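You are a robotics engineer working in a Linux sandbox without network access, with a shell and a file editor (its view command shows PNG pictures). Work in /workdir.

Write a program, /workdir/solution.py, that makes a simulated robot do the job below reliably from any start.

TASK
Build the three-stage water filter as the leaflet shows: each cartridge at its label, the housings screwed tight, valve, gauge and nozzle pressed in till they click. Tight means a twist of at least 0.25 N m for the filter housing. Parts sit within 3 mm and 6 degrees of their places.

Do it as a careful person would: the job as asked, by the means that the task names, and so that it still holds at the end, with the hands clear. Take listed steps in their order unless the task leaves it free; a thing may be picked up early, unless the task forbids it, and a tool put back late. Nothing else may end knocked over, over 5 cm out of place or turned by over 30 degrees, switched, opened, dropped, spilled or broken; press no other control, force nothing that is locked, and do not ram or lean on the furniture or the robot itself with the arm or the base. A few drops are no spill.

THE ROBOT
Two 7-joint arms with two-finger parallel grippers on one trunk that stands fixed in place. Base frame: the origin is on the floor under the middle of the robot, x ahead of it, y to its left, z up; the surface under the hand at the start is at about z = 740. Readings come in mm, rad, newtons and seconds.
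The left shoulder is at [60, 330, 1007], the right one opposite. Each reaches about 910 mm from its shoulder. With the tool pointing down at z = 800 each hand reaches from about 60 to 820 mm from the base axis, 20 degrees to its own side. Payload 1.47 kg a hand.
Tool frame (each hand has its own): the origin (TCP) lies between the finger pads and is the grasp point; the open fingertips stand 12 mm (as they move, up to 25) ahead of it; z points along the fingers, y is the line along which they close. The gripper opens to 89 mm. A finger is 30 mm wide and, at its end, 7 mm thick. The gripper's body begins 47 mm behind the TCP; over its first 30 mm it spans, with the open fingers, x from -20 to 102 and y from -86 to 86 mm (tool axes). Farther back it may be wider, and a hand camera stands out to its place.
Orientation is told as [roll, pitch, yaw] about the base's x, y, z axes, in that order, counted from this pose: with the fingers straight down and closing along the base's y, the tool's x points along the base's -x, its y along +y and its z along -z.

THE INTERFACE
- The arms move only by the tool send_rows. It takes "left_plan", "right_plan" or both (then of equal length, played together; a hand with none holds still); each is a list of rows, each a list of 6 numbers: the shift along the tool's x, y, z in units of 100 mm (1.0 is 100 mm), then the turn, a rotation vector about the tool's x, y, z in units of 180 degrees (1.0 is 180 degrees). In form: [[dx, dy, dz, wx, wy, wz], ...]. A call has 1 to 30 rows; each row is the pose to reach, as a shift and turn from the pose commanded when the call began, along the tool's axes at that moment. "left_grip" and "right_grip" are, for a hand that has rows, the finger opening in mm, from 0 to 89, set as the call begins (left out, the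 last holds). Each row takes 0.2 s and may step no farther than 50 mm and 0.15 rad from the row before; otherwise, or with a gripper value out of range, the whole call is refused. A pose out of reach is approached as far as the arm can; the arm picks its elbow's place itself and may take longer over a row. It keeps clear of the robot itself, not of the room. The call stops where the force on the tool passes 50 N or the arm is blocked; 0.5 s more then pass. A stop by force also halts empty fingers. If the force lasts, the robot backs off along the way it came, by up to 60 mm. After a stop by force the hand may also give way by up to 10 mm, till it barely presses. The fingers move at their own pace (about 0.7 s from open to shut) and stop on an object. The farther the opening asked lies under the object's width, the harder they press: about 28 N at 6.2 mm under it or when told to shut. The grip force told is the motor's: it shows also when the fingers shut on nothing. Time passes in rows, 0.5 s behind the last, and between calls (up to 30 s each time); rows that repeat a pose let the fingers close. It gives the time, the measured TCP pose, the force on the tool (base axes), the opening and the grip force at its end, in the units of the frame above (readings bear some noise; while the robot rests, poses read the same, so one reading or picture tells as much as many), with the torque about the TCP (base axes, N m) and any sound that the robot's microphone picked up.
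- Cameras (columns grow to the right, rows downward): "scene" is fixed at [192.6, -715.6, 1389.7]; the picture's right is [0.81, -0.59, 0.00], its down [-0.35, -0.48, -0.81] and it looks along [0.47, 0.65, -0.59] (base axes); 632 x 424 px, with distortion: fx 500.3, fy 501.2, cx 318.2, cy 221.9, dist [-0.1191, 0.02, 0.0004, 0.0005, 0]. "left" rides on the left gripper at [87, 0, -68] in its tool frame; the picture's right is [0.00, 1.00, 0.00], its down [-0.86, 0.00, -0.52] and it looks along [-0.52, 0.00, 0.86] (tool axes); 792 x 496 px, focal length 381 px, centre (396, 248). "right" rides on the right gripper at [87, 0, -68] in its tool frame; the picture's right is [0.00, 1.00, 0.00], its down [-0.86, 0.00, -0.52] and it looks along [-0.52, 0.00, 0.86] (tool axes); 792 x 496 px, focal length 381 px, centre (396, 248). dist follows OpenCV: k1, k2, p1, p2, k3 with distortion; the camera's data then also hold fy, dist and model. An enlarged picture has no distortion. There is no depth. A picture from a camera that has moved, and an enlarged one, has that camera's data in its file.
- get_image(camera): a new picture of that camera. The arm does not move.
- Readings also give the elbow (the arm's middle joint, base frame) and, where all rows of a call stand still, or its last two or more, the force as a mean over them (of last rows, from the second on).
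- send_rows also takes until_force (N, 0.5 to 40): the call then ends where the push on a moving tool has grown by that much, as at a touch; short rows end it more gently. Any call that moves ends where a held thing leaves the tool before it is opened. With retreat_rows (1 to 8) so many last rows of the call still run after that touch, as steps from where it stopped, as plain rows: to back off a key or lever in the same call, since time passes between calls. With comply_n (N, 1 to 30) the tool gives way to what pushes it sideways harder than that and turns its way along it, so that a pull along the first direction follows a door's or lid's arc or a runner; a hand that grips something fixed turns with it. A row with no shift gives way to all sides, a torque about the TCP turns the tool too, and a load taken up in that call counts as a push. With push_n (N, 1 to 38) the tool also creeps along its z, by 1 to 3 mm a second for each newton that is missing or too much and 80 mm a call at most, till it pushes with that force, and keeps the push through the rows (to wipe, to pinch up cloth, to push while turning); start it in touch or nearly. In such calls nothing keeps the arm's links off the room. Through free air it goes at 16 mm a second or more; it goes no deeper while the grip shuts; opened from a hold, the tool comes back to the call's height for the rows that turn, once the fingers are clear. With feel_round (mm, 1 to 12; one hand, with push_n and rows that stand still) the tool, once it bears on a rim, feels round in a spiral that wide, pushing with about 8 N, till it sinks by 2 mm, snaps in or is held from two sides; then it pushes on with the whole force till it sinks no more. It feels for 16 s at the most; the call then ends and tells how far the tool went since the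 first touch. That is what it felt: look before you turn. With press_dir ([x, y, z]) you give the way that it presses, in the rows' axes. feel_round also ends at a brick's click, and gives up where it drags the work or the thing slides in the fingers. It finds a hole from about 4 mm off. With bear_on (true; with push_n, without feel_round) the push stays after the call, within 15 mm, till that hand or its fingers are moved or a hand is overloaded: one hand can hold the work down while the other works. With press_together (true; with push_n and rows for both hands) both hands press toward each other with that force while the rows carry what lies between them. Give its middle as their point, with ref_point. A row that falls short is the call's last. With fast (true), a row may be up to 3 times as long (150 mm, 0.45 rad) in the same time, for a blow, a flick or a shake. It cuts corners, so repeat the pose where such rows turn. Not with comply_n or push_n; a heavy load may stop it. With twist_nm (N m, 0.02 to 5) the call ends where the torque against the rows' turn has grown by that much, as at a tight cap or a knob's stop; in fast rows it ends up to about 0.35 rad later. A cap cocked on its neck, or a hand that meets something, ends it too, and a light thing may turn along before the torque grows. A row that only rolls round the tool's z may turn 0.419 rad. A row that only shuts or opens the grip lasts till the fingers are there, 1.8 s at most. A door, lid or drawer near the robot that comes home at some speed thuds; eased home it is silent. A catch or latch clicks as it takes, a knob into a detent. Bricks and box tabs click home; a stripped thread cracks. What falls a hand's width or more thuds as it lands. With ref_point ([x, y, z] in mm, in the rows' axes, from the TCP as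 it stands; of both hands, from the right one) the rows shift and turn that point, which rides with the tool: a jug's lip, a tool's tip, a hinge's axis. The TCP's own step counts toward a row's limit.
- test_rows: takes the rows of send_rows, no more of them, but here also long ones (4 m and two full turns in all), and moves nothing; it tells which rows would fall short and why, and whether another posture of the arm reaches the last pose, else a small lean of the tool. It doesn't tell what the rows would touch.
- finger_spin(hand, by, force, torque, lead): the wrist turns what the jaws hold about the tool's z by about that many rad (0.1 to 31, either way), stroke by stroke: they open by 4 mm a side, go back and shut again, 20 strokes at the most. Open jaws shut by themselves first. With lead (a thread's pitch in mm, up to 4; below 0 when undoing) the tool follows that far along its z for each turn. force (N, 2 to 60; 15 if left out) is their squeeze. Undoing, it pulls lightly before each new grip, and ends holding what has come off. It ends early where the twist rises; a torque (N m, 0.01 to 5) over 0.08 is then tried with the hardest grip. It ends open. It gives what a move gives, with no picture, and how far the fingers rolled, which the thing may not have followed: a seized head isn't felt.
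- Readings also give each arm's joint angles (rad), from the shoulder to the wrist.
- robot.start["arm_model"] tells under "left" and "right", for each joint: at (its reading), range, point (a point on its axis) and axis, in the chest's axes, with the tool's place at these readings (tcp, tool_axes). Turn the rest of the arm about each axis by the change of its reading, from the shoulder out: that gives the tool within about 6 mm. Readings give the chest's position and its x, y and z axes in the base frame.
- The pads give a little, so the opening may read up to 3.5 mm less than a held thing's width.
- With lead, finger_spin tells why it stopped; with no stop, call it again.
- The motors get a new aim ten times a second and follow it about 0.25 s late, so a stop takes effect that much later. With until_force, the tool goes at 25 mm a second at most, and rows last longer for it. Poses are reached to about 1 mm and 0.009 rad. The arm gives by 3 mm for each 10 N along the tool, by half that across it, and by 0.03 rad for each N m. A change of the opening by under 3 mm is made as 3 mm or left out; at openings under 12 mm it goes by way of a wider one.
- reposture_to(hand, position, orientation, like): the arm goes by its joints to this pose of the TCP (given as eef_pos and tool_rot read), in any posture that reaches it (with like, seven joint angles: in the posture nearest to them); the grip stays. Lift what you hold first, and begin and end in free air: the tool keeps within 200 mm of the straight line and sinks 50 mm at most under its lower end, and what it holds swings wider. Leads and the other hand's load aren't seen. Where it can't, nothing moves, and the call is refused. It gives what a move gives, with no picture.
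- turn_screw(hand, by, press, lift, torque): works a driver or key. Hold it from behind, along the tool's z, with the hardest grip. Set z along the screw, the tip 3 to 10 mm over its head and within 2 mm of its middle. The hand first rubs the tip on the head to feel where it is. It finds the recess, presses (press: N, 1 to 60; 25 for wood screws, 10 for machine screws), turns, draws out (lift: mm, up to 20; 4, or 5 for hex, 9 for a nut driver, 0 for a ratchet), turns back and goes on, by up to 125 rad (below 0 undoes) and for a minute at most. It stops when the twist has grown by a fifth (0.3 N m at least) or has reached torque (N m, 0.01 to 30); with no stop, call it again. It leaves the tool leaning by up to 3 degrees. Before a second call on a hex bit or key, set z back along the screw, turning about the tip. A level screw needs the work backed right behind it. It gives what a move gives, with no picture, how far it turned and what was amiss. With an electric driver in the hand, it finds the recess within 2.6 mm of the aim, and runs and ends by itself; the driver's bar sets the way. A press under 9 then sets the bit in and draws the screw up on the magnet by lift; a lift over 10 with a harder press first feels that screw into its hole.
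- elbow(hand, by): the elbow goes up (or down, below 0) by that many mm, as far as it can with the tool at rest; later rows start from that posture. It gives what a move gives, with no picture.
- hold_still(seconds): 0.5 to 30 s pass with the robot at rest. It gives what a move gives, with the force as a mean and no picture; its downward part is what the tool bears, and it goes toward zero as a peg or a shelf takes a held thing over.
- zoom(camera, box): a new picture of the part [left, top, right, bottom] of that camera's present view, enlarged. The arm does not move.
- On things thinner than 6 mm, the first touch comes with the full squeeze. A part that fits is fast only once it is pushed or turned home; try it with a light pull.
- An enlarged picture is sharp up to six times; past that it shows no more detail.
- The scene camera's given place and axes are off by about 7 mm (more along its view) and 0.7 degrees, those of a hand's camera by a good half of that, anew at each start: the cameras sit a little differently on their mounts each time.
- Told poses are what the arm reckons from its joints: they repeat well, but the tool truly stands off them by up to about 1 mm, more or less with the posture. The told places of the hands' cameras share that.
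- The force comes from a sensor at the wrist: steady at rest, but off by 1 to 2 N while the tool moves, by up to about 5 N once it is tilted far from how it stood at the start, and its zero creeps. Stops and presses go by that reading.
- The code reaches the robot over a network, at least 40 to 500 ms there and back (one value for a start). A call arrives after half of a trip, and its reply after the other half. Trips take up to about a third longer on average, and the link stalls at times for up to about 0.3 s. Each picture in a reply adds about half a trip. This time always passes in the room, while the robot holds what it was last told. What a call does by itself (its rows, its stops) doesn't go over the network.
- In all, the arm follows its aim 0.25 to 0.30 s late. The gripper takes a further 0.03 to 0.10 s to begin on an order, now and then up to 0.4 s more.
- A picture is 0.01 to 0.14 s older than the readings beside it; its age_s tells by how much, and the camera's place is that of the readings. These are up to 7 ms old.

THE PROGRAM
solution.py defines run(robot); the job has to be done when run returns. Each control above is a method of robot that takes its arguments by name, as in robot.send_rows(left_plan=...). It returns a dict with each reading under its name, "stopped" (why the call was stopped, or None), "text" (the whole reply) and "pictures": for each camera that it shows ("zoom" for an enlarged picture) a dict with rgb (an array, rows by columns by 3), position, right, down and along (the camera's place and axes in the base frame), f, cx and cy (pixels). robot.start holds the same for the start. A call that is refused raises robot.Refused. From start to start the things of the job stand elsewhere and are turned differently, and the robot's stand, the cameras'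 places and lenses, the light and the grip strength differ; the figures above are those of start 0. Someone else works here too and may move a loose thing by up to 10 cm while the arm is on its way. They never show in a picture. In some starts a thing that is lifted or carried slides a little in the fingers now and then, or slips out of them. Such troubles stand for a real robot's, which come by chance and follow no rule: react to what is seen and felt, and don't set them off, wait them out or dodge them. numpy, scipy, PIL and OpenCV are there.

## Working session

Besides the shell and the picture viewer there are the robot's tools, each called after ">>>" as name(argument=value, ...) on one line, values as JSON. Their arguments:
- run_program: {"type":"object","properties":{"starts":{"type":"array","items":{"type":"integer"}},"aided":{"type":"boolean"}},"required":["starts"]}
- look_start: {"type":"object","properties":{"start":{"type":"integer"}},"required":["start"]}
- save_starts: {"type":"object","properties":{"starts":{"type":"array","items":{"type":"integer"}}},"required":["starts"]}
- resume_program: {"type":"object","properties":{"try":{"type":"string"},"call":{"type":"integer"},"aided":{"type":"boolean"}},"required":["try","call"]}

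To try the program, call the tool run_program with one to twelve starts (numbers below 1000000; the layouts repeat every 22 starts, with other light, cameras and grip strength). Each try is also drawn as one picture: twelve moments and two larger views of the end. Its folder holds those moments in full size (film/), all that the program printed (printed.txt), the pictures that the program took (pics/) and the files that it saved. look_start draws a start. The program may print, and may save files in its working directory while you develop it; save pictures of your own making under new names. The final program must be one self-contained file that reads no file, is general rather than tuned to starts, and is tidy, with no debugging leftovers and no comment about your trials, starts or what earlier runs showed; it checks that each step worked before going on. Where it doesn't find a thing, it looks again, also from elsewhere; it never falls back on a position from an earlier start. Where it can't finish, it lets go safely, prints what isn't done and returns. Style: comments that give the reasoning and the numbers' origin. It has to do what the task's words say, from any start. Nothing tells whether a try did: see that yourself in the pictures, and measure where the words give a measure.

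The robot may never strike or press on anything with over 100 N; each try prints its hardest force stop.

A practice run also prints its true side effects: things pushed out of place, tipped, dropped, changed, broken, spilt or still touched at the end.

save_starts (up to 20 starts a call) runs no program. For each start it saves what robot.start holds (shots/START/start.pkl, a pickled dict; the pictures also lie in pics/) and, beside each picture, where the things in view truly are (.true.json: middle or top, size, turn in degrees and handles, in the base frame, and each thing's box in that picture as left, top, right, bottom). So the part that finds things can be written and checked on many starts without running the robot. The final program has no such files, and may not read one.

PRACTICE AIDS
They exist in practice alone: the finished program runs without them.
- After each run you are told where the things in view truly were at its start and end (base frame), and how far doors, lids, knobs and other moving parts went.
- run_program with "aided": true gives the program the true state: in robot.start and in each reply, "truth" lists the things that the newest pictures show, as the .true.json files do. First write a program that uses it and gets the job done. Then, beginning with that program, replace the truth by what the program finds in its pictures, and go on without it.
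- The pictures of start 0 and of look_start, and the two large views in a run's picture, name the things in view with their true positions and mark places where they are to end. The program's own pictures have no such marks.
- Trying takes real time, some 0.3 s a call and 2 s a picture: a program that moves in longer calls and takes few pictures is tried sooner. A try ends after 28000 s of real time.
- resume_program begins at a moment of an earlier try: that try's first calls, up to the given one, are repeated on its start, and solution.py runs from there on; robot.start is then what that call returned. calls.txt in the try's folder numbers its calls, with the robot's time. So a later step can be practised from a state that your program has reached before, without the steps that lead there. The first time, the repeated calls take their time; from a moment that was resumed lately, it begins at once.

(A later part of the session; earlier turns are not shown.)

```bash
cd /workdir; grep -n -E "# (396|432|456|458|463|465|466|476|477|512|513|514|515|516|543|544|569|570) " runs/064_start3005/log.txt | cut -c1-700; sed -n '465p;515p;516p' runs/064_start3005/calls.txt | cut -c1-900; ls runs/064_start3005 | head -30; cat dev/shim.py | head -120
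```

```text
568:  # 396 1008s L fing  {'by': 22, 'force': 20, 'torque': 0.45, 'lead': 3} [640.6 158.3 872. ] F [-0.6 -0.3  0.1] Tz 0.0 w 67.1 the twist at the wrist rose to the torque asked for ['fingers rolled: 15.568', 'strokes: 8']
620:  # 432 1162s L fing  {'by': 22, 'force': 20, 'torque': 0.45, 'lead': 3} [641.   70.1 872.9] F [-0.4  0.5 -0.5] Tz 0.0 w 66.9 the twist at the wrist rose to the torque asked for ['fingers rolled: 15.551', 'strokes: 8']
657:    # 456 1218s L send 16 {'until_force': 3.5} [635.2 -24.2 927.8] F [ 0.2  0.8 -0.8] Tz -0.03 w 51.7 stopped in row 13 (left hand): the force on the tool changed by as much as was asked; the commanded pose now lies on the row's line, as far along as the tool got 
659:    # 458 1237s L send 2 {'push_n': 5, 'feel_round': 4} [632.9 -28.7 925.1] F [0.1 1.9 2. ] Tz -0.04 w 51.3  ['the left tool went since the first touch: [-2.7, -4.3, -2.6]']
664:    # 463 1254s L send 6 {'until_force': 3.5} [631.3 -30.  851.1] F [-0.3  0.5 -1.1] Tz -0.04 w 51.3 stopped in row 5 (left hand): the force on the tool changed by as much as was asked; the commanded pose now lies on the row's line, as far along as the tool got 
666:    # 465 1268s L send 2 {'push_n': 5, 'feel_round': 4} [631.6 -28.4 846.3] F [-0.5  0.5 -0.2] Tz -0.06 w 50.8 stopped in row 2 (left hand): it sank and bears again, or is held from two sides; the commanded pose is now the measured one ['the left tool went since the first touch: [0.1, 1.7, -4.4]']
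667:  # 466 1269s L send 1  [631.5 -28.6 846.3] F [-0.3  0.9 -1. ] Tz -0.04 w 50.8  
680:  # 476 1289s R send 16 {'until_force': 5} [641.2 -17.3 887.7] F [-1.2  0.5  1.9] Tz 0.01 w 67.5 stopped in row 16 (right hand): the force on the tool changed by as much as was asked; the commanded pose now lies on the row's line, as far along as the tool got 
681:  # 477 1290s R send 4 {'until_force': 5} [641.4 -16.7 887.5] F [-1.4  0.9  3. ] Tz 0.02 w 68.0 stopped in row 4 (right hand): the force on the tool changed by as much as was asked; the commanded pose now lies on the row's line, as far along as the tool got 
727:  # 512 1355s R send 16 {'until_force': 5} [642.6 -18.3 885.2] F [-0.7  0.9  0.4] Tz -0.01 w 68.0 stopped in row 16 (right hand): the force on the tool changed by as much as was asked; the commanded pose now lies on the row's line, as far along as the tool got 
728:  # 513 1356s R send 3 {'until_force': 5} [641.  -17.8 880.1] F [-0.5  1.2  0.4] Tz -0.01 w 68.0  
729:  # 514 1357s R send 1  [641.3 -18.2 879. ] F [-0.3  1.3  0.6] Tz 0.0 w 68.0  
730:  # 515 1418s R fing  {'by': 22, 'force': 20, 'torque': 0.45, 'lead': 3} [639.9 -17.5 877.6] F [-0.3  0.8  0.6] Tz -0.01 w 66.0  ['fingers rolled: 17.104', 'strokes: 6']
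731:  # 516 1479s R fing  {'by': 22, 'force': 20, 'torque': 0.45, 'lead': 3} [640.3 -17.9 878.3] F [-0.1  0.8  0.6] Tz 0.0 w 66.0  ['fingers rolled: 15.708', 'strokes: 6']
766:  # 543 1600s R fing  {'by': 22, 'force': 20, 'torque': 0.45, 'lead': 3} [640.4 -17.2 870. ] F [0.  0.8 0.4] Tz 0.0 w 66.9  ['fingers rolled: 17.104', 'strokes: 6']
767:  # 544 1660s R fing  {'by': 22, 'force': 20, 'torque': 0.45, 'lead': 3} [640.5 -17.3 868. ] F [-0.2  0.6  0.3] Tz -0.01 w 67.5  ['fingers rolled: 15.708', 'strokes: 6']
800:  # 569 1829s R fing  {'by': 22, 'force': 20, 'torque': 0.45, 'lead': 3} [640.5 -19.1 872.4] F [ 0.2  0.8 -0.1] Tz -0.01 w 66.0  ['fingers rolled: 15.708', 'strokes: 6']
801:  # 570 1831s R send 1 {'right_grip': 68.0} [640.5 -19.1 872.4] F [ 0.2  0.8 -0.1] Tz 0.0 w 69.3  
465 1268.3 s send_rows
515 1418.4 s finger_spin
516 1478.9 s finger_spin
calls.txt
film
film.png
log.txt
pics
pics.pkl
printed.txt
solution.py
state126.pkl
state161.pkl
state236.pkl
state258.pkl
state277.pkl
state297.pkl
state320.pkl
state343.pkl
state364.pkl
state404.pkl
state440.pkl
state49.pkl
state86.pkl


# ======================= development shim =======================
import pickle, time, sys, traceback
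np.set_printoptions(precision=1, suppress=True, linewidth=200)
KINDS = {k.name: k for k in [MANIFOLD, *STOCK]}
DROPKINDS = [k.name for k in (RING, TUBE, *CARTRIDGES.values(), HOUSING, VALVE, GAUGE, NOZZLE)]
class Dev:
    calls = 0; pics = []; job = None; truth = {}; pending = None; t = 0; depth = 0
def log(*a): print('  ' * Dev.depth + ' '.join(str(x) for x in a))
def snap():
    return [(t.kind.name, t.pose.copy(), t.fitted) for t in Dev.job.things]
def flush():
    if Dev.pending is not None:
        Dev.pending['after'] = snap(); Dev.pending = None
def err(thing):
    T = Dev.truth.get(thing.kind.name) or []
    if not T: return ''
    c = min(T, key=lambda x: np.linalg.norm(np.array(x['centre']) - thing.middle))
    return f"err {thing.middle - np.array(c['centre'])} tilt {math.degrees(tilt_of(thing.pose)):.0f}/{c['tilt']} yaw {math.degrees(yaw_of(thing.pose)):.0f}/{c['yaw']}"
class Proxy:
    def __init__(s, r):
        s._r = r; s.Refused = r.Refused; s.start = dict(r.start)
    def __getattr__(s, name):
        def f(**kw):
            flush()
            try: rep = getattr(s._r, name)(**kw)
            except s._r.Refused as e:
                Dev.calls += 1; log('#', Dev.calls, name, 'REFUSED', str(e)[:200]); raise
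            Dev.calls += 1; Dev.t = rep.get('time', Dev.t)
            h = kw.get('hand') or kw.get('camera') or ('left' if 'left_plan' in kw else 'right')
            if name in ('get_image', 'zoom'):
                Dev.truth = {}
                for t in rep.get('truth') or []: Dev.truth.setdefault(t['name'], []).append(t)
                a = [a for a in Dev.job.arms if a.name == h][0]; p = dict(rep['pictures'][h if name == 'get_image' else 'zoom']); p['rgb'] = cv2.imencode('.png', p['rgb'])[1]
                Dev.pending = dict(call=Dev.calls, pic=p, arm=h, pose=a.pose.copy(), opening=a.opening, mounting=a.mounting.copy(), before=snap(), truth=rep.get('truth'), where=sys._getframe(2).f_code.co_name, load=a.load and Dev.job.things.index(a.load))
                Dev.pics.append(Dev.pending); log('#', Dev.calls, 'picture', len(Dev.pics) - 1, h, Dev.pending['where'])
            else:
                opt = {k: (round(v, 2) if isinstance(v, float) else v) for k, v in kw.items() if k not in ('left_plan', 'right_plan', 'hand', 'position', 'orientation', 'like', 'press_dir')}
                extra = [l for l in rep['text'].split('\n') if l and not l.startswith(('stops so', 'left_', 'right_', 'chest', 'time', 'left joints', 'right joints', 'stopped'))]
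                log('#', Dev.calls, f'{Dev.t:.0f}s', h[0].upper(), name[:4], len(kw.get(h + '_plan', '')) or '', opt or '', np.array(rep[h + '_eef_pos']), 'F', np.array(rep[h + '_wrist_force']), 'Tz', rep[h + '_ft_torque'][2], 'w', rep[h + '_grip_width'], (rep['stopped'] or '')[:230], extra or '')
            if DROPS and name in ('send_rows', 'reposture_to') and Dev.job:
                a = [a for a in Dev.job.arms if a.name == h][0]
                if a.load and not a.load.fitted and Dev.drops.get(a.load.kind.name) and not rep['stopped'] and (not LATE or any(f.name in ('lower', 'settle') for f in traceback.extract_stack()) and any(f.name == 'guide' for f in traceback.extract_stack())):
                    Dev.drops[a.load.kind.name][0] -= 1
                    if Dev.drops[a.load.kind.name][0] <= 0:
                        Dev.drops[a.load.kind.name].pop(0)
                        rep = dict(s._r.send_rows(**{h + '_plan': [[0] * 6], h + '_grip': min(89, a.opening + 25)})); Dev.calls += 1
                        rep['stopped'] = 'left the tool'; log('#', Dev.calls, 'TEST DROP', a.load.kind.name, np.array(rep[h + '_eef_pos']))
            return rep
        return f
def traced(cls, name, say):
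    old = cls.__dict__[name]; static = isinstance(old, staticmethod); old = old.__func__ if static else old
    def new(*a, **k):
        log('>', name, *[x.kind.name for x in a if isinstance(x, (Thing, Place))]); Dev.depth += 1
        try: r = old(*a, **k)
        finally: Dev.depth -= 1
        if say: log('<', name, say(r, *a))
        return r
    setattr(cls, name, staticmethod(new) if static else new)
def lean_of(T): return round(math.degrees(math.acos(min(1, -T[2, 2]))))
def mv(m): return m and f'{m.pick.arm.name} lean {lean_of(m.pick.tool)}/{lean_of(m.put.tool)} cost {m.cost:.1f} w {m.grip.width:.0f} s {math.degrees(m.grip.swing):.0f} o {m.pick.opening:.0f} back {m.pick.back}/{m.put.back}'
traced(Hands, 'come_to', lambda r, s, t, p: f'{mv(r)} {err(t)}')
traced(Hands, 'cock', lambda r, s, t, *a: f'off {t.middle - s.peg_under(t) if s.peg_under(t) is not None else None} {err(t)}')
traced(Hands, 'measure_load', lambda r, s, a, v, *x: f'{a.load.pose[:3,3]} share {edge_share(a.load,[v],s.things) or 0:.2f} {err(a.load)}')
traced(Job, 'mouth', lambda r, s, p, v: f'{r[0] - p.frame[:3,3]}')
traced(Job, 'seen_at', lambda r, s, t, p, v: f'merit {r:.2f} {err(t)}')
traced(Bench, 'take_stock', lambda r, s, *a: f'missing {[k.name for k in s.missing()]}')
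traced(Hands, 'set_fingers_on', lambda r, *a: f'{r[1] - TABLE:.1f}')
traced(Job, 'inspect', lambda r, s, p: f'foot {p.thing.pose[2,3]:.1f} {err(p.thing)}')
traced(Arm, 'press', None)
for c, n in ((Job, 'insert'), (Job, 'lower'), (Job, 'tighten'), (Job, 'seat'), (Job, 'recover'), (Hands, 'set_down'), (Hands, 'take'), (Job, 'prepare'), (Job, 'make_room'), (Hands, 'slide'), (Hands, 'rake'), (Job, 'feel_in_place')): traced(c, n, None)
_gone = Bench.gone
def gone(s, thing, views, *a):
    before = thing.middle; r = _gone(s, thing, views, *a); d = np.linalg.norm(thing.middle - before)
    if r or d > 1.5: log('gone?', thing.kind.name, r, f'moved {d:.1f}', err(thing))
    return r
Bench.gone = gone
def save_state(j, tag):
    st = dict(things=snap(), table=j.table, mount=[a.mounting for a in j.arms], model=j.arms[0].robot.start['arm_model'], call=Dev.calls,
              places=[(p.kind.name, p.frame, p.entry, p.rest, p.home, j.things.index(p.thing) if p.thing in j.things else None, p.done) for p in j.places])
    pickle.dump(st, open(f'state{Dev.calls}.pkl', 'wb')); print(f'== {tag} call {Dev.calls} t {Dev.t:.0f} cpu {time.process_time():.0f}')
_persist = Job.persist
def persist(s, step, *a):
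    if a and isinstance(a[0], Place) and a[0].done: return
    if s.places: save_state(s, ''.join(f' {s.places.index(p)} {p.kind.name}' for p in a if isinstance(p, Place)))
    if a and isinstance(a[0], Place) and s.places.index(a[0]) >= UNTIL: raise KeyboardInterrupt
    return _persist(s, step, *a)
Job.persist = persist
_init = Job.__init__
def init(s, robot):
    _init(s, robot); Dev.job = s
    if RESUME:
        st = pickle.load(open(RESUME, 'rb')); Dev.calls = st['call']
        for k, p, f in st['things']: t = Thing(KINDS[k], p); t.fitted = f; s.things.append(t)
        s.manifold, s.table, s.room.cruise = s.things[0], st['table'], CRUISE
        for a, m in zip(s.arms, st['mount']): a.mounting = m
        for k, fr, e, r, h, i, d in st['places']:
            p = Place(KINDS[k], fr, e, r, h); p.thing, p.done = None if i is None else s.things[i], d; s.places.append(p)
        s.survey = lambda: None; s.lay_out = lambda v: None
        if s.places[3].done: s.prepare = lambda: None
Job.__init__ = init
_build = Job.build
def build(s):
    try: _build(s)
    except Trouble: raise
    except Exception: print(traceback.format_exc()); raise
Job.build = build
_run = run
def run(robot):
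    r = Proxy(robot)
    rng = np.random.default_rng(int(abs(sum(r.start['left_eef_pos'])) * 10) + SEED); Dev.drops = {}
    for k in rng.choice(len(DROPKINDS), DROPS, replace=False): Dev.drops[DROPKINDS[k]] = [int(rng.integers(1, 3) if LATE else rng.integers(2, 8))]
    if RESUME: r.start['arm_model'] = pickle.load(open(RESUME, 'rb'))['model']
    out = sys.stdout; f = open('log.txt', 'w')
    class Tee:
        def write(s, x):
            f.write(x); f.flush()
            if x.startswith(('Trying', 'Giving', 'Not ', 'Traceback', 'END')): out.write(f'[{Dev.calls}] ' + x + '\n')
        def flush(s): pass
```

```bash
cd /workdir; cat dev/pv.py; python3 dev/pv.py 064_start3005 65:2 66:2 67:2 63:2
```

```text
"""pv.py run idx[:zoom] ... : overlays of the beliefs after each picture"""
exec(open('/workdir/dev/lib.py').read())
KINDS={k.name:k for k in [MANIFOLD,*STOCK]}
def pics(run): return pickle.load(open(glob.glob(f'/workdir/runs/{run}*/pics.pkl')[0],'rb'))
def view_of(P,mounting=None):
    a=FakeArm(P['arm']); a.pose,a.opening,a.mounting=P['pose'],P['opening'],P['mounting'] if mounting is None else mounting; p=dict(P['pic']); p['rgb']=cv2.imdecode(p['rgb'],1)
    v=View(p,a); v.rgb=p['rgb']; return v
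def things_of(P,key='after'):
    out=[]
    for k,p,f in P.get(key) or P['before']: t=Thing(KINDS[k],p); t.fitted=f; out.append(t)
    return out
if __name__=='__main__':
    L=pics(sys.argv[1]); ims=[]; raw='raw' in sys.argv; lab=[a for a in sys.argv[2:] if a!='raw']
    for a in lab:
        P=L[int(a.split(':')[0])]; v=view_of(P); T=[] if raw else things_of(P)
        if ':' in a:
            z=int(a.split(':')[1]); im=draw(v,T,None,z); cx,cy=(int(x) for x in (a.split(':')[2:] or (396,300)))
            im=im[max(0,cy*z-248):cy*z+248,max(0,cx*z-396):cx*z+396]
        else: im=draw(v,T)
        ims.append(im)
    sheet(ims,'/workdir/v/a.png',cols=2,labels=lab)
```

View /workdir/v/a.png

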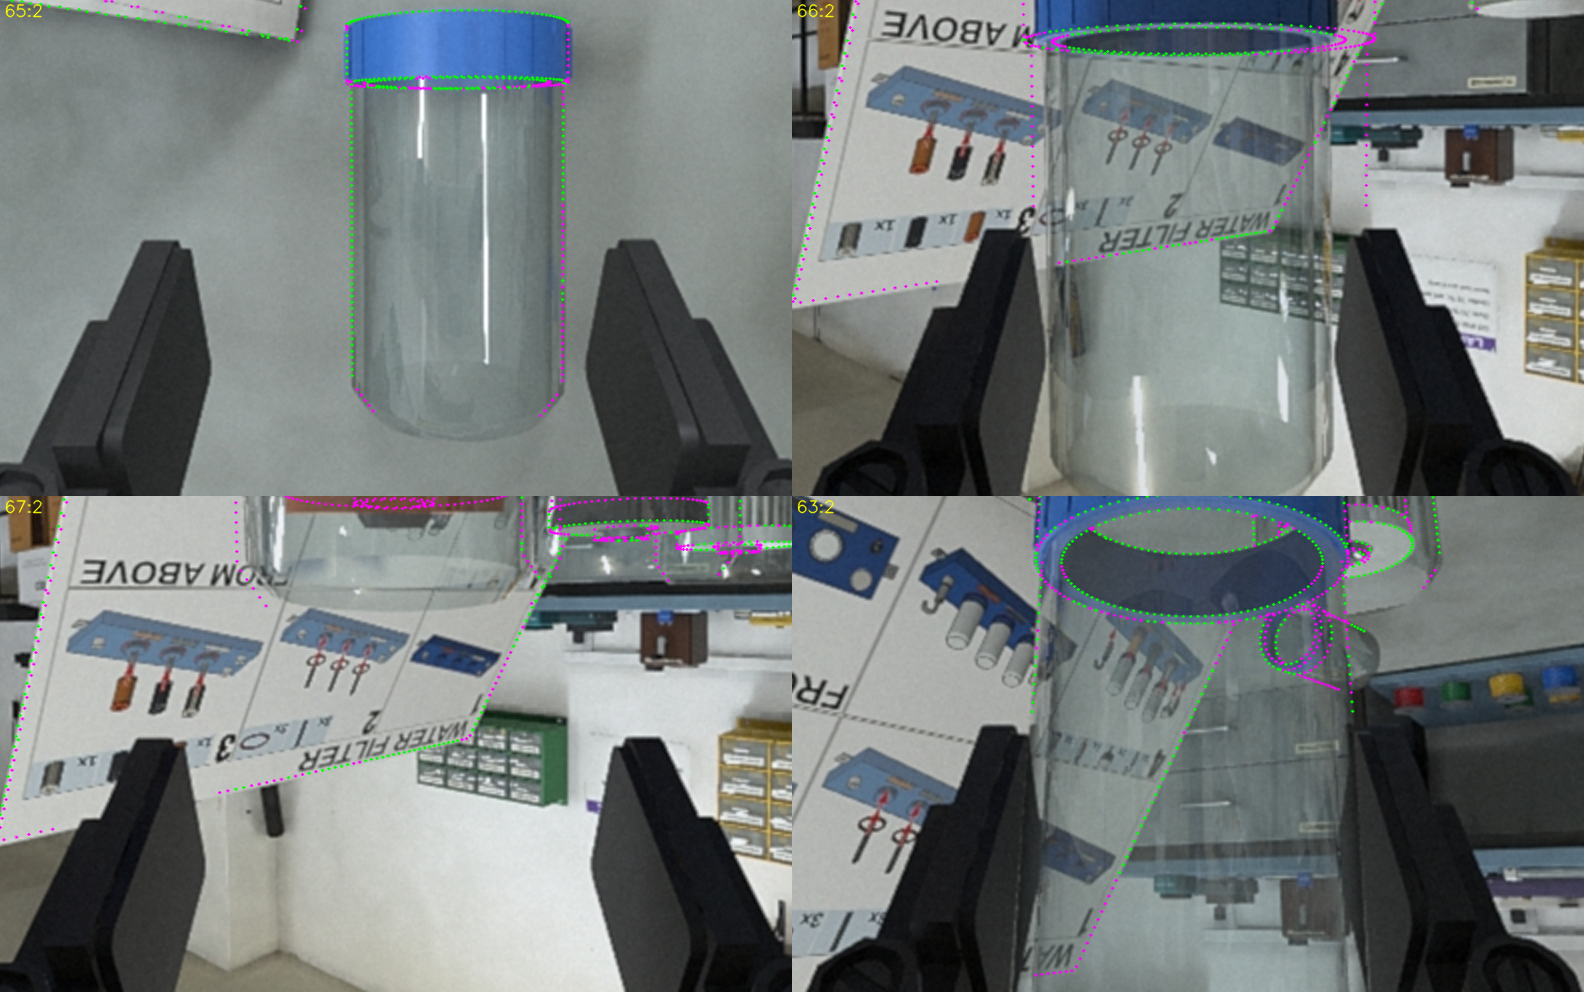

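```bash
cd /workdir; cat dev/build.py; ls dev; cat dev/t80.py; sed -n 120,140p dev/shim.py; cat src/p5_arm.py
```

```text
import sys,glob
a=dict(x.split('=') for x in sys.argv[1:] if '=' in x)
s=''.join(open(p).read() for p in sorted(glob.glob('/workdir/src/p*.py')))
if 'final' not in sys.argv:
    res=a.get('resume')
    if res and ':' in res:
        r,c=res.split(':'); res=glob.glob(f'/workdir/runs/{r}*/state{c}.pkl')[0]
    s+=f"\nRESUME={res!r}\nUNTIL={a.get('until',99)}\nDROPS={a.get('drops',0)}\nSEED={a.get('seed',0)}\nLATE={a.get('late',0)}\n"+open('/workdir/dev/shim.py').read()
    if 'exp' in a: s+=open(f"/workdir/dev/{a['exp']}.py").read()+"\nJob.build=experiment\n"
compile(s,'solution.py','exec'); open('/workdir/solution.py','w').write(s); print(len(s.split('\n')),'lines')
ba.py
build.py
e1.py
e2.py
e3.py
e4.py
e5.py
e6.py
e7.py
ed.py
kin0.py
lg.sh
lib.py
lib0.py
p0.pkl
p1.pkl
pm.py
pv.py
ringlib.py
sheet.py
shim.py
show.py
t1.py
t10.py
t11.py
t12.py
t13.py
t14.py
t15.py
t16.py
t17.py
t18.py
t19.py
t2.py
t20.py
t21.py
t22.py
t23.py
t24.py
t25.py
t26.py
t27.py
t28.py
t29.py
t3.py
t30.py
t31.py
t32.py
t4.py
t40.py
t41.py
t42.py
t43.py
t44.py
t45.py
t46.py
t47.py
t48.py
t49.py
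t5.py
t50.py
t51.py
t52.py
t53.py
t54.py
t55.py
t56.py
t57.py
t58.py
t59.py
t6.py
t60.py
t61.py
t62.py
t63.py
t64.py
t65.py
t7.py
t70.py
t71.py
t72.py
t8.py
t80.py
t9.py
tab.py
x1.py
x2.py
x3.py
xlib.py
"""replays measure_load: t80.py run:idx[:f] ..."""
exec(open('/workdir/dev/pv.py').read().split("\nif __name__")[0])
ims=[]; cache={}
for s in sys.argv[1:]:
    r,i,*f=s.split(':'); L=cache.get(r) or pics(r); cache={r:L}; P=L[int(i)]
    T=things_of(P,'before'); t=T[P['load']]; old=things_of(P)[P['load']]
    v=view_of(P); a=v.arm; a.load=t; a.held=inverse(a.pose)@t.pose
    h=Hands.__new__(Hands); h.things=T; t0=time.time(); p0=t.pose.copy()
    h.measure_load(a,v,bool(f)); tr=[x for x in P['truth'] or [] if x['name']==t.kind.name]; e=''
    if tr: c=min(tr,key=lambda x:np.linalg.norm(np.array(x['centre'])-t.middle)); e=f"err {t.middle-c['centre']} (old {old.middle-c['centre']}) true tilt {c['tilt']}"
    print(s,t.kind.name,f'{time.time()-t0:.1f}s share {edge_share(t,[v],T):.2f} tilt {math.degrees(tilt_of(t.pose)):.0f} moved',t.middle-apply(p0,t.kind.middle),e,flush=True)
    ims.append(draw(v,[t]))
sheet(ims[-6:],'/workdir/v/a.png',cols=2,labels=sys.argv[1:][-6:])
        def flush(s): pass
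    sys.stdout = Tee()
    try: _run(r)
    except KeyboardInterrupt: pass
    except Exception: print(traceback.format_exc())
    finally:
        print(f'END calls {Dev.calls} t {Dev.t:.0f} cpu {time.process_time():.0f} pics {len(Dev.pics)}'); sys.stdout = out; flush(); pickle.dump(Dev.pics, open('pics.pkl', 'wb'))


# ---------------------------------------------------------------------------
# Moving.
# ---------------------------------------------------------------------------

GIVE = (0.3, 0.8)  # mm by which the arm yields to each newton, from stiff postures to soft ones
STRIDE = np.array([1, 1, 1, 1, 0.7, 0.7, 0.4])  # stages of a swing for each radian that a joint goes


class Trouble(Exception):
    """A step went otherwise than planned; maybe a thing was lost. The job looks again and tries anew."""

    def __init__(self, reason, lost=None):
        super().__init__(reason)
        self.lost = lost


class Mishap(Trouble):
    """Chance has upset a step, so the way in which it was done is not to blame."""


class Refusal(Trouble):
    """A move was not begun, as there is no way for it."""


class Shortfall(Trouble):
    """The goal of a move lay out of the arm's reach."""


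class Overload(Trouble):
    """The robot has stopped at its limit of 50 N."""


def raised(where, height):
    return shift(z=height) @ where


def apart(a, b):
    return np.linalg.norm(a[:3, 3] - b[:3, 3])


def twisted(a, b):
    return np.linalg.norm(rotation_vector(inverse(a) @ b))


def partway(a, b, share):
    way = inverse(a) @ b
    return a @ shift(*share * way[:3, 3]) @ turn(*share * rotation_vector(way))


def told_angles(tool):
    """The roll, pitch and yaw of a tool pose. With the fingers level they are not unique, but any will do."""
    with warnings.catch_warnings():
        warnings.simplefilter("ignore")
        return Rotation.from_matrix(tool[:3, :3] @ TOOL_DOWN).as_euler("xyz").tolist()


class Arm:
    """One arm, with its latest readings and what it holds."""

    def __init__(self, robot, name):
        self.robot, self.name = robot, name
        start = robot.start
        chest = pose(Rotation.from_matrix(np.transpose(start["chest axes"])).as_matrix(), start["chest position"])
        self.chain = Chain(start["arm_model"][name], chest)
        self.side = self.chain.side
        self.mounting = np.eye(4)          # how the camera truly sits, against how it is told to
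        self.load, self.held = None, None  # the thing in the fingers, and its pose in the tool frame
        self.clicks = 0
        self.shunned = []                  # tool poses at which the present step has gone wrong
        self.read(start)
        self.aim = self.pose               # the commanded pose, from which rows are counted

    def read(self, reply):
        def reading(name):
            return np.array(reply[f"{self.name}_{name}"], float)

        self.pose = pose(Rotation.from_euler("xyz", reading("tool_rot")).as_matrix() @ TOOL_DOWN, reading("eef_pos"))
        self.joints, self.force = reading("joint angles"), reading("wrist_force")
        self.opening = float(reading("grip_width"))
        if self.load:
            self.load.pose = self.pose @ self.held

    def call(self, control, aim, **arguments):
        """Calls a control that should leave the tool commanded to `aim`. Says why it stopped, if it did."""
        try:
            reply = getattr(self.robot, control)(**arguments)
        except self.robot.Refused as refusal:
            raise Refusal(f"a move was refused ({refusal})") from None
        self.read(reply)
        self.clicks += bool(re.search("heard.*(snap|click)", reply["text"]))
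        stopped = reply["stopped"] or ""
        short = aim is not None and "out of reach" in reply["text"] and apart(self.pose, aim) > 2
        if aim is not None and "on the row's line" in stopped and apart(self.aim, aim) > 0.1:
            way = (aim - self.aim)[:3, 3]
            aim = partway(self.aim, aim, (self.pose - self.aim)[:3, 3] @ way / (way @ way))
        elif aim is None or stopped or short:
            aim = self.pose
        self.aim = aim
        if self.load and ("left the tool" in stopped or self.opening < 2):
            thing, self.load = self.load, None
            raise Mishap(f"the {thing.kind.name} left the fingers", thing)
        if "passed its limit" in stopped:
            raise Overload(f"the {self.name} hand has met something")
        if "blocked" in stopped:
            raise Trouble(f"the {self.name} arm is blocked")
        if short:
            raise Shortfall(f"the {self.name} arm falls short of its goal")
        return stopped

    def follow(self, poses, grip=None, **options):
        """Goes through some poses, one row each."""
        steps = [inverse(self.aim) @ p for p in poses]
        options[self.name + "_plan"] = [[*(s[:3, 3] / 100).tolist(), *(rotation_vector(s) / math.pi).tolist()] for s in steps]
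        if grip is not None:
            options[self.name + "_grip"] = float(grip)
        return self.call("send_rows", None if "push_n" in options else poses[-1], **options)

    def line(self, target, step=25.0, angle=0.12, **options):
        """Goes straight to a pose, by no more than a step and an angle in each row (a row takes 0.2 s)."""
        start, stopped = self.aim, ""
        count = math.ceil(max(apart(start, target) / step, twisted(start, target) / angle) - 0.02)
        for first in range(0, count, 30):
            stopped = stopped or self.follow([partway(start, target, (i + 1) / count)
                                              for i in range(first, min(first + 30, count))], **options)
        return stopped

    def ascend(self, height, step=25.0):
        """Goes straight up, or as far up as the arm reaches."""
        with contextlib.suppress(Shortfall):
            self.line(raised(self.aim, height), step)

    def settle(self, target):
        """Goes to a pose in free air. Friction in the joints leaves up to 0.8 mm; more is taken up."""
        self.line(target, 10)
        if apart(self.pose, target) > 0.9:
            self.aim = partway(self.aim, self.pose, 0.7)
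            self.line(target)

    def touch(self, target, force, step=1.2):
        """Goes straight toward a pose till it is held up, and says whether it was. A stop comes
        0.25 s late, in which rows of 1.2 mm add 5 N. As the force reads off while the arm moves,
        a stop counts only if it comes twice at the same place."""
        for again in range(6):
            before = self.pose
            if not self.line(target, step, until_force=force):
                return again > 0 and apart(self.pose, before) < 0.8
            if again and apart(self.pose, before) < 0.8:
                break
        return True

    def press(self, most, depth):
        """Presses straight down, 4 N more at a time, till there is a click, the force is `most` or
        the tool has sunk by `depth`; then eases off. Under load the arm gives sideways too, which
        would cock a part in its hole. So each step aims off by the give that the readings show."""
        straight, idle, clicks, push = self.pose, self.force[2], self.clicks, 0
        for _ in range(25):
            if self.clicks > clicks or push > most - 1 or straight[2, 3] - self.pose[2, 3] > depth:
                break
            more = min(4, most - push)
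            ahead = 1 + more / max(push, 6)
            give, tip = (self.pose - self.aim)[:3, 3], rotation_vector(self.pose @ inverse(self.aim))
            aim = pose((turn(*-ahead * tip[:2]) @ straight)[:3, :3], straight[:3, 3] - ahead * give)
            aim[2, 3] = self.aim[2, 3] - more * np.clip(give[2] / max(push, 1), *GIVE)
            try:
                self.follow([aim])
            except Overload:  # when a catch lets go, the loaded arm springs ahead
                break
            push = self.force[2] - idle
        self.line(raised(straight, self.pose[2, 3] - straight[2, 3]))

    def grip(self, opening):
        self.follow([self.aim], np.clip(opening, 0, WIDEST))

    def swing(self, joints):
        """Goes by the joints to a posture, in stages so short that the arm keeps to the planned way."""
        for stage in np.linspace(self.joints, joints, 2 + int(np.abs((joints - self.joints) * STRIDE).max()))[1:]:
            tool = self.chain.forward(stage)[0][0]
            try:
                self.call("reposture_to", tool, hand=self.name, position=tool[:3, 3].tolist(), like=stage.tolist(),
                          orientation=told_angles(tool))
            except Refusal:  # it wants more room than was planned; rows can trace the same way
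                for step in self.chain.forward(np.linspace(self.joints, stage, 6)[1:])[0]:
                    self.line(step)

    def picture(self):
        return View(self.robot.get_image(camera=self.name)["pictures"][self.name], self)
```

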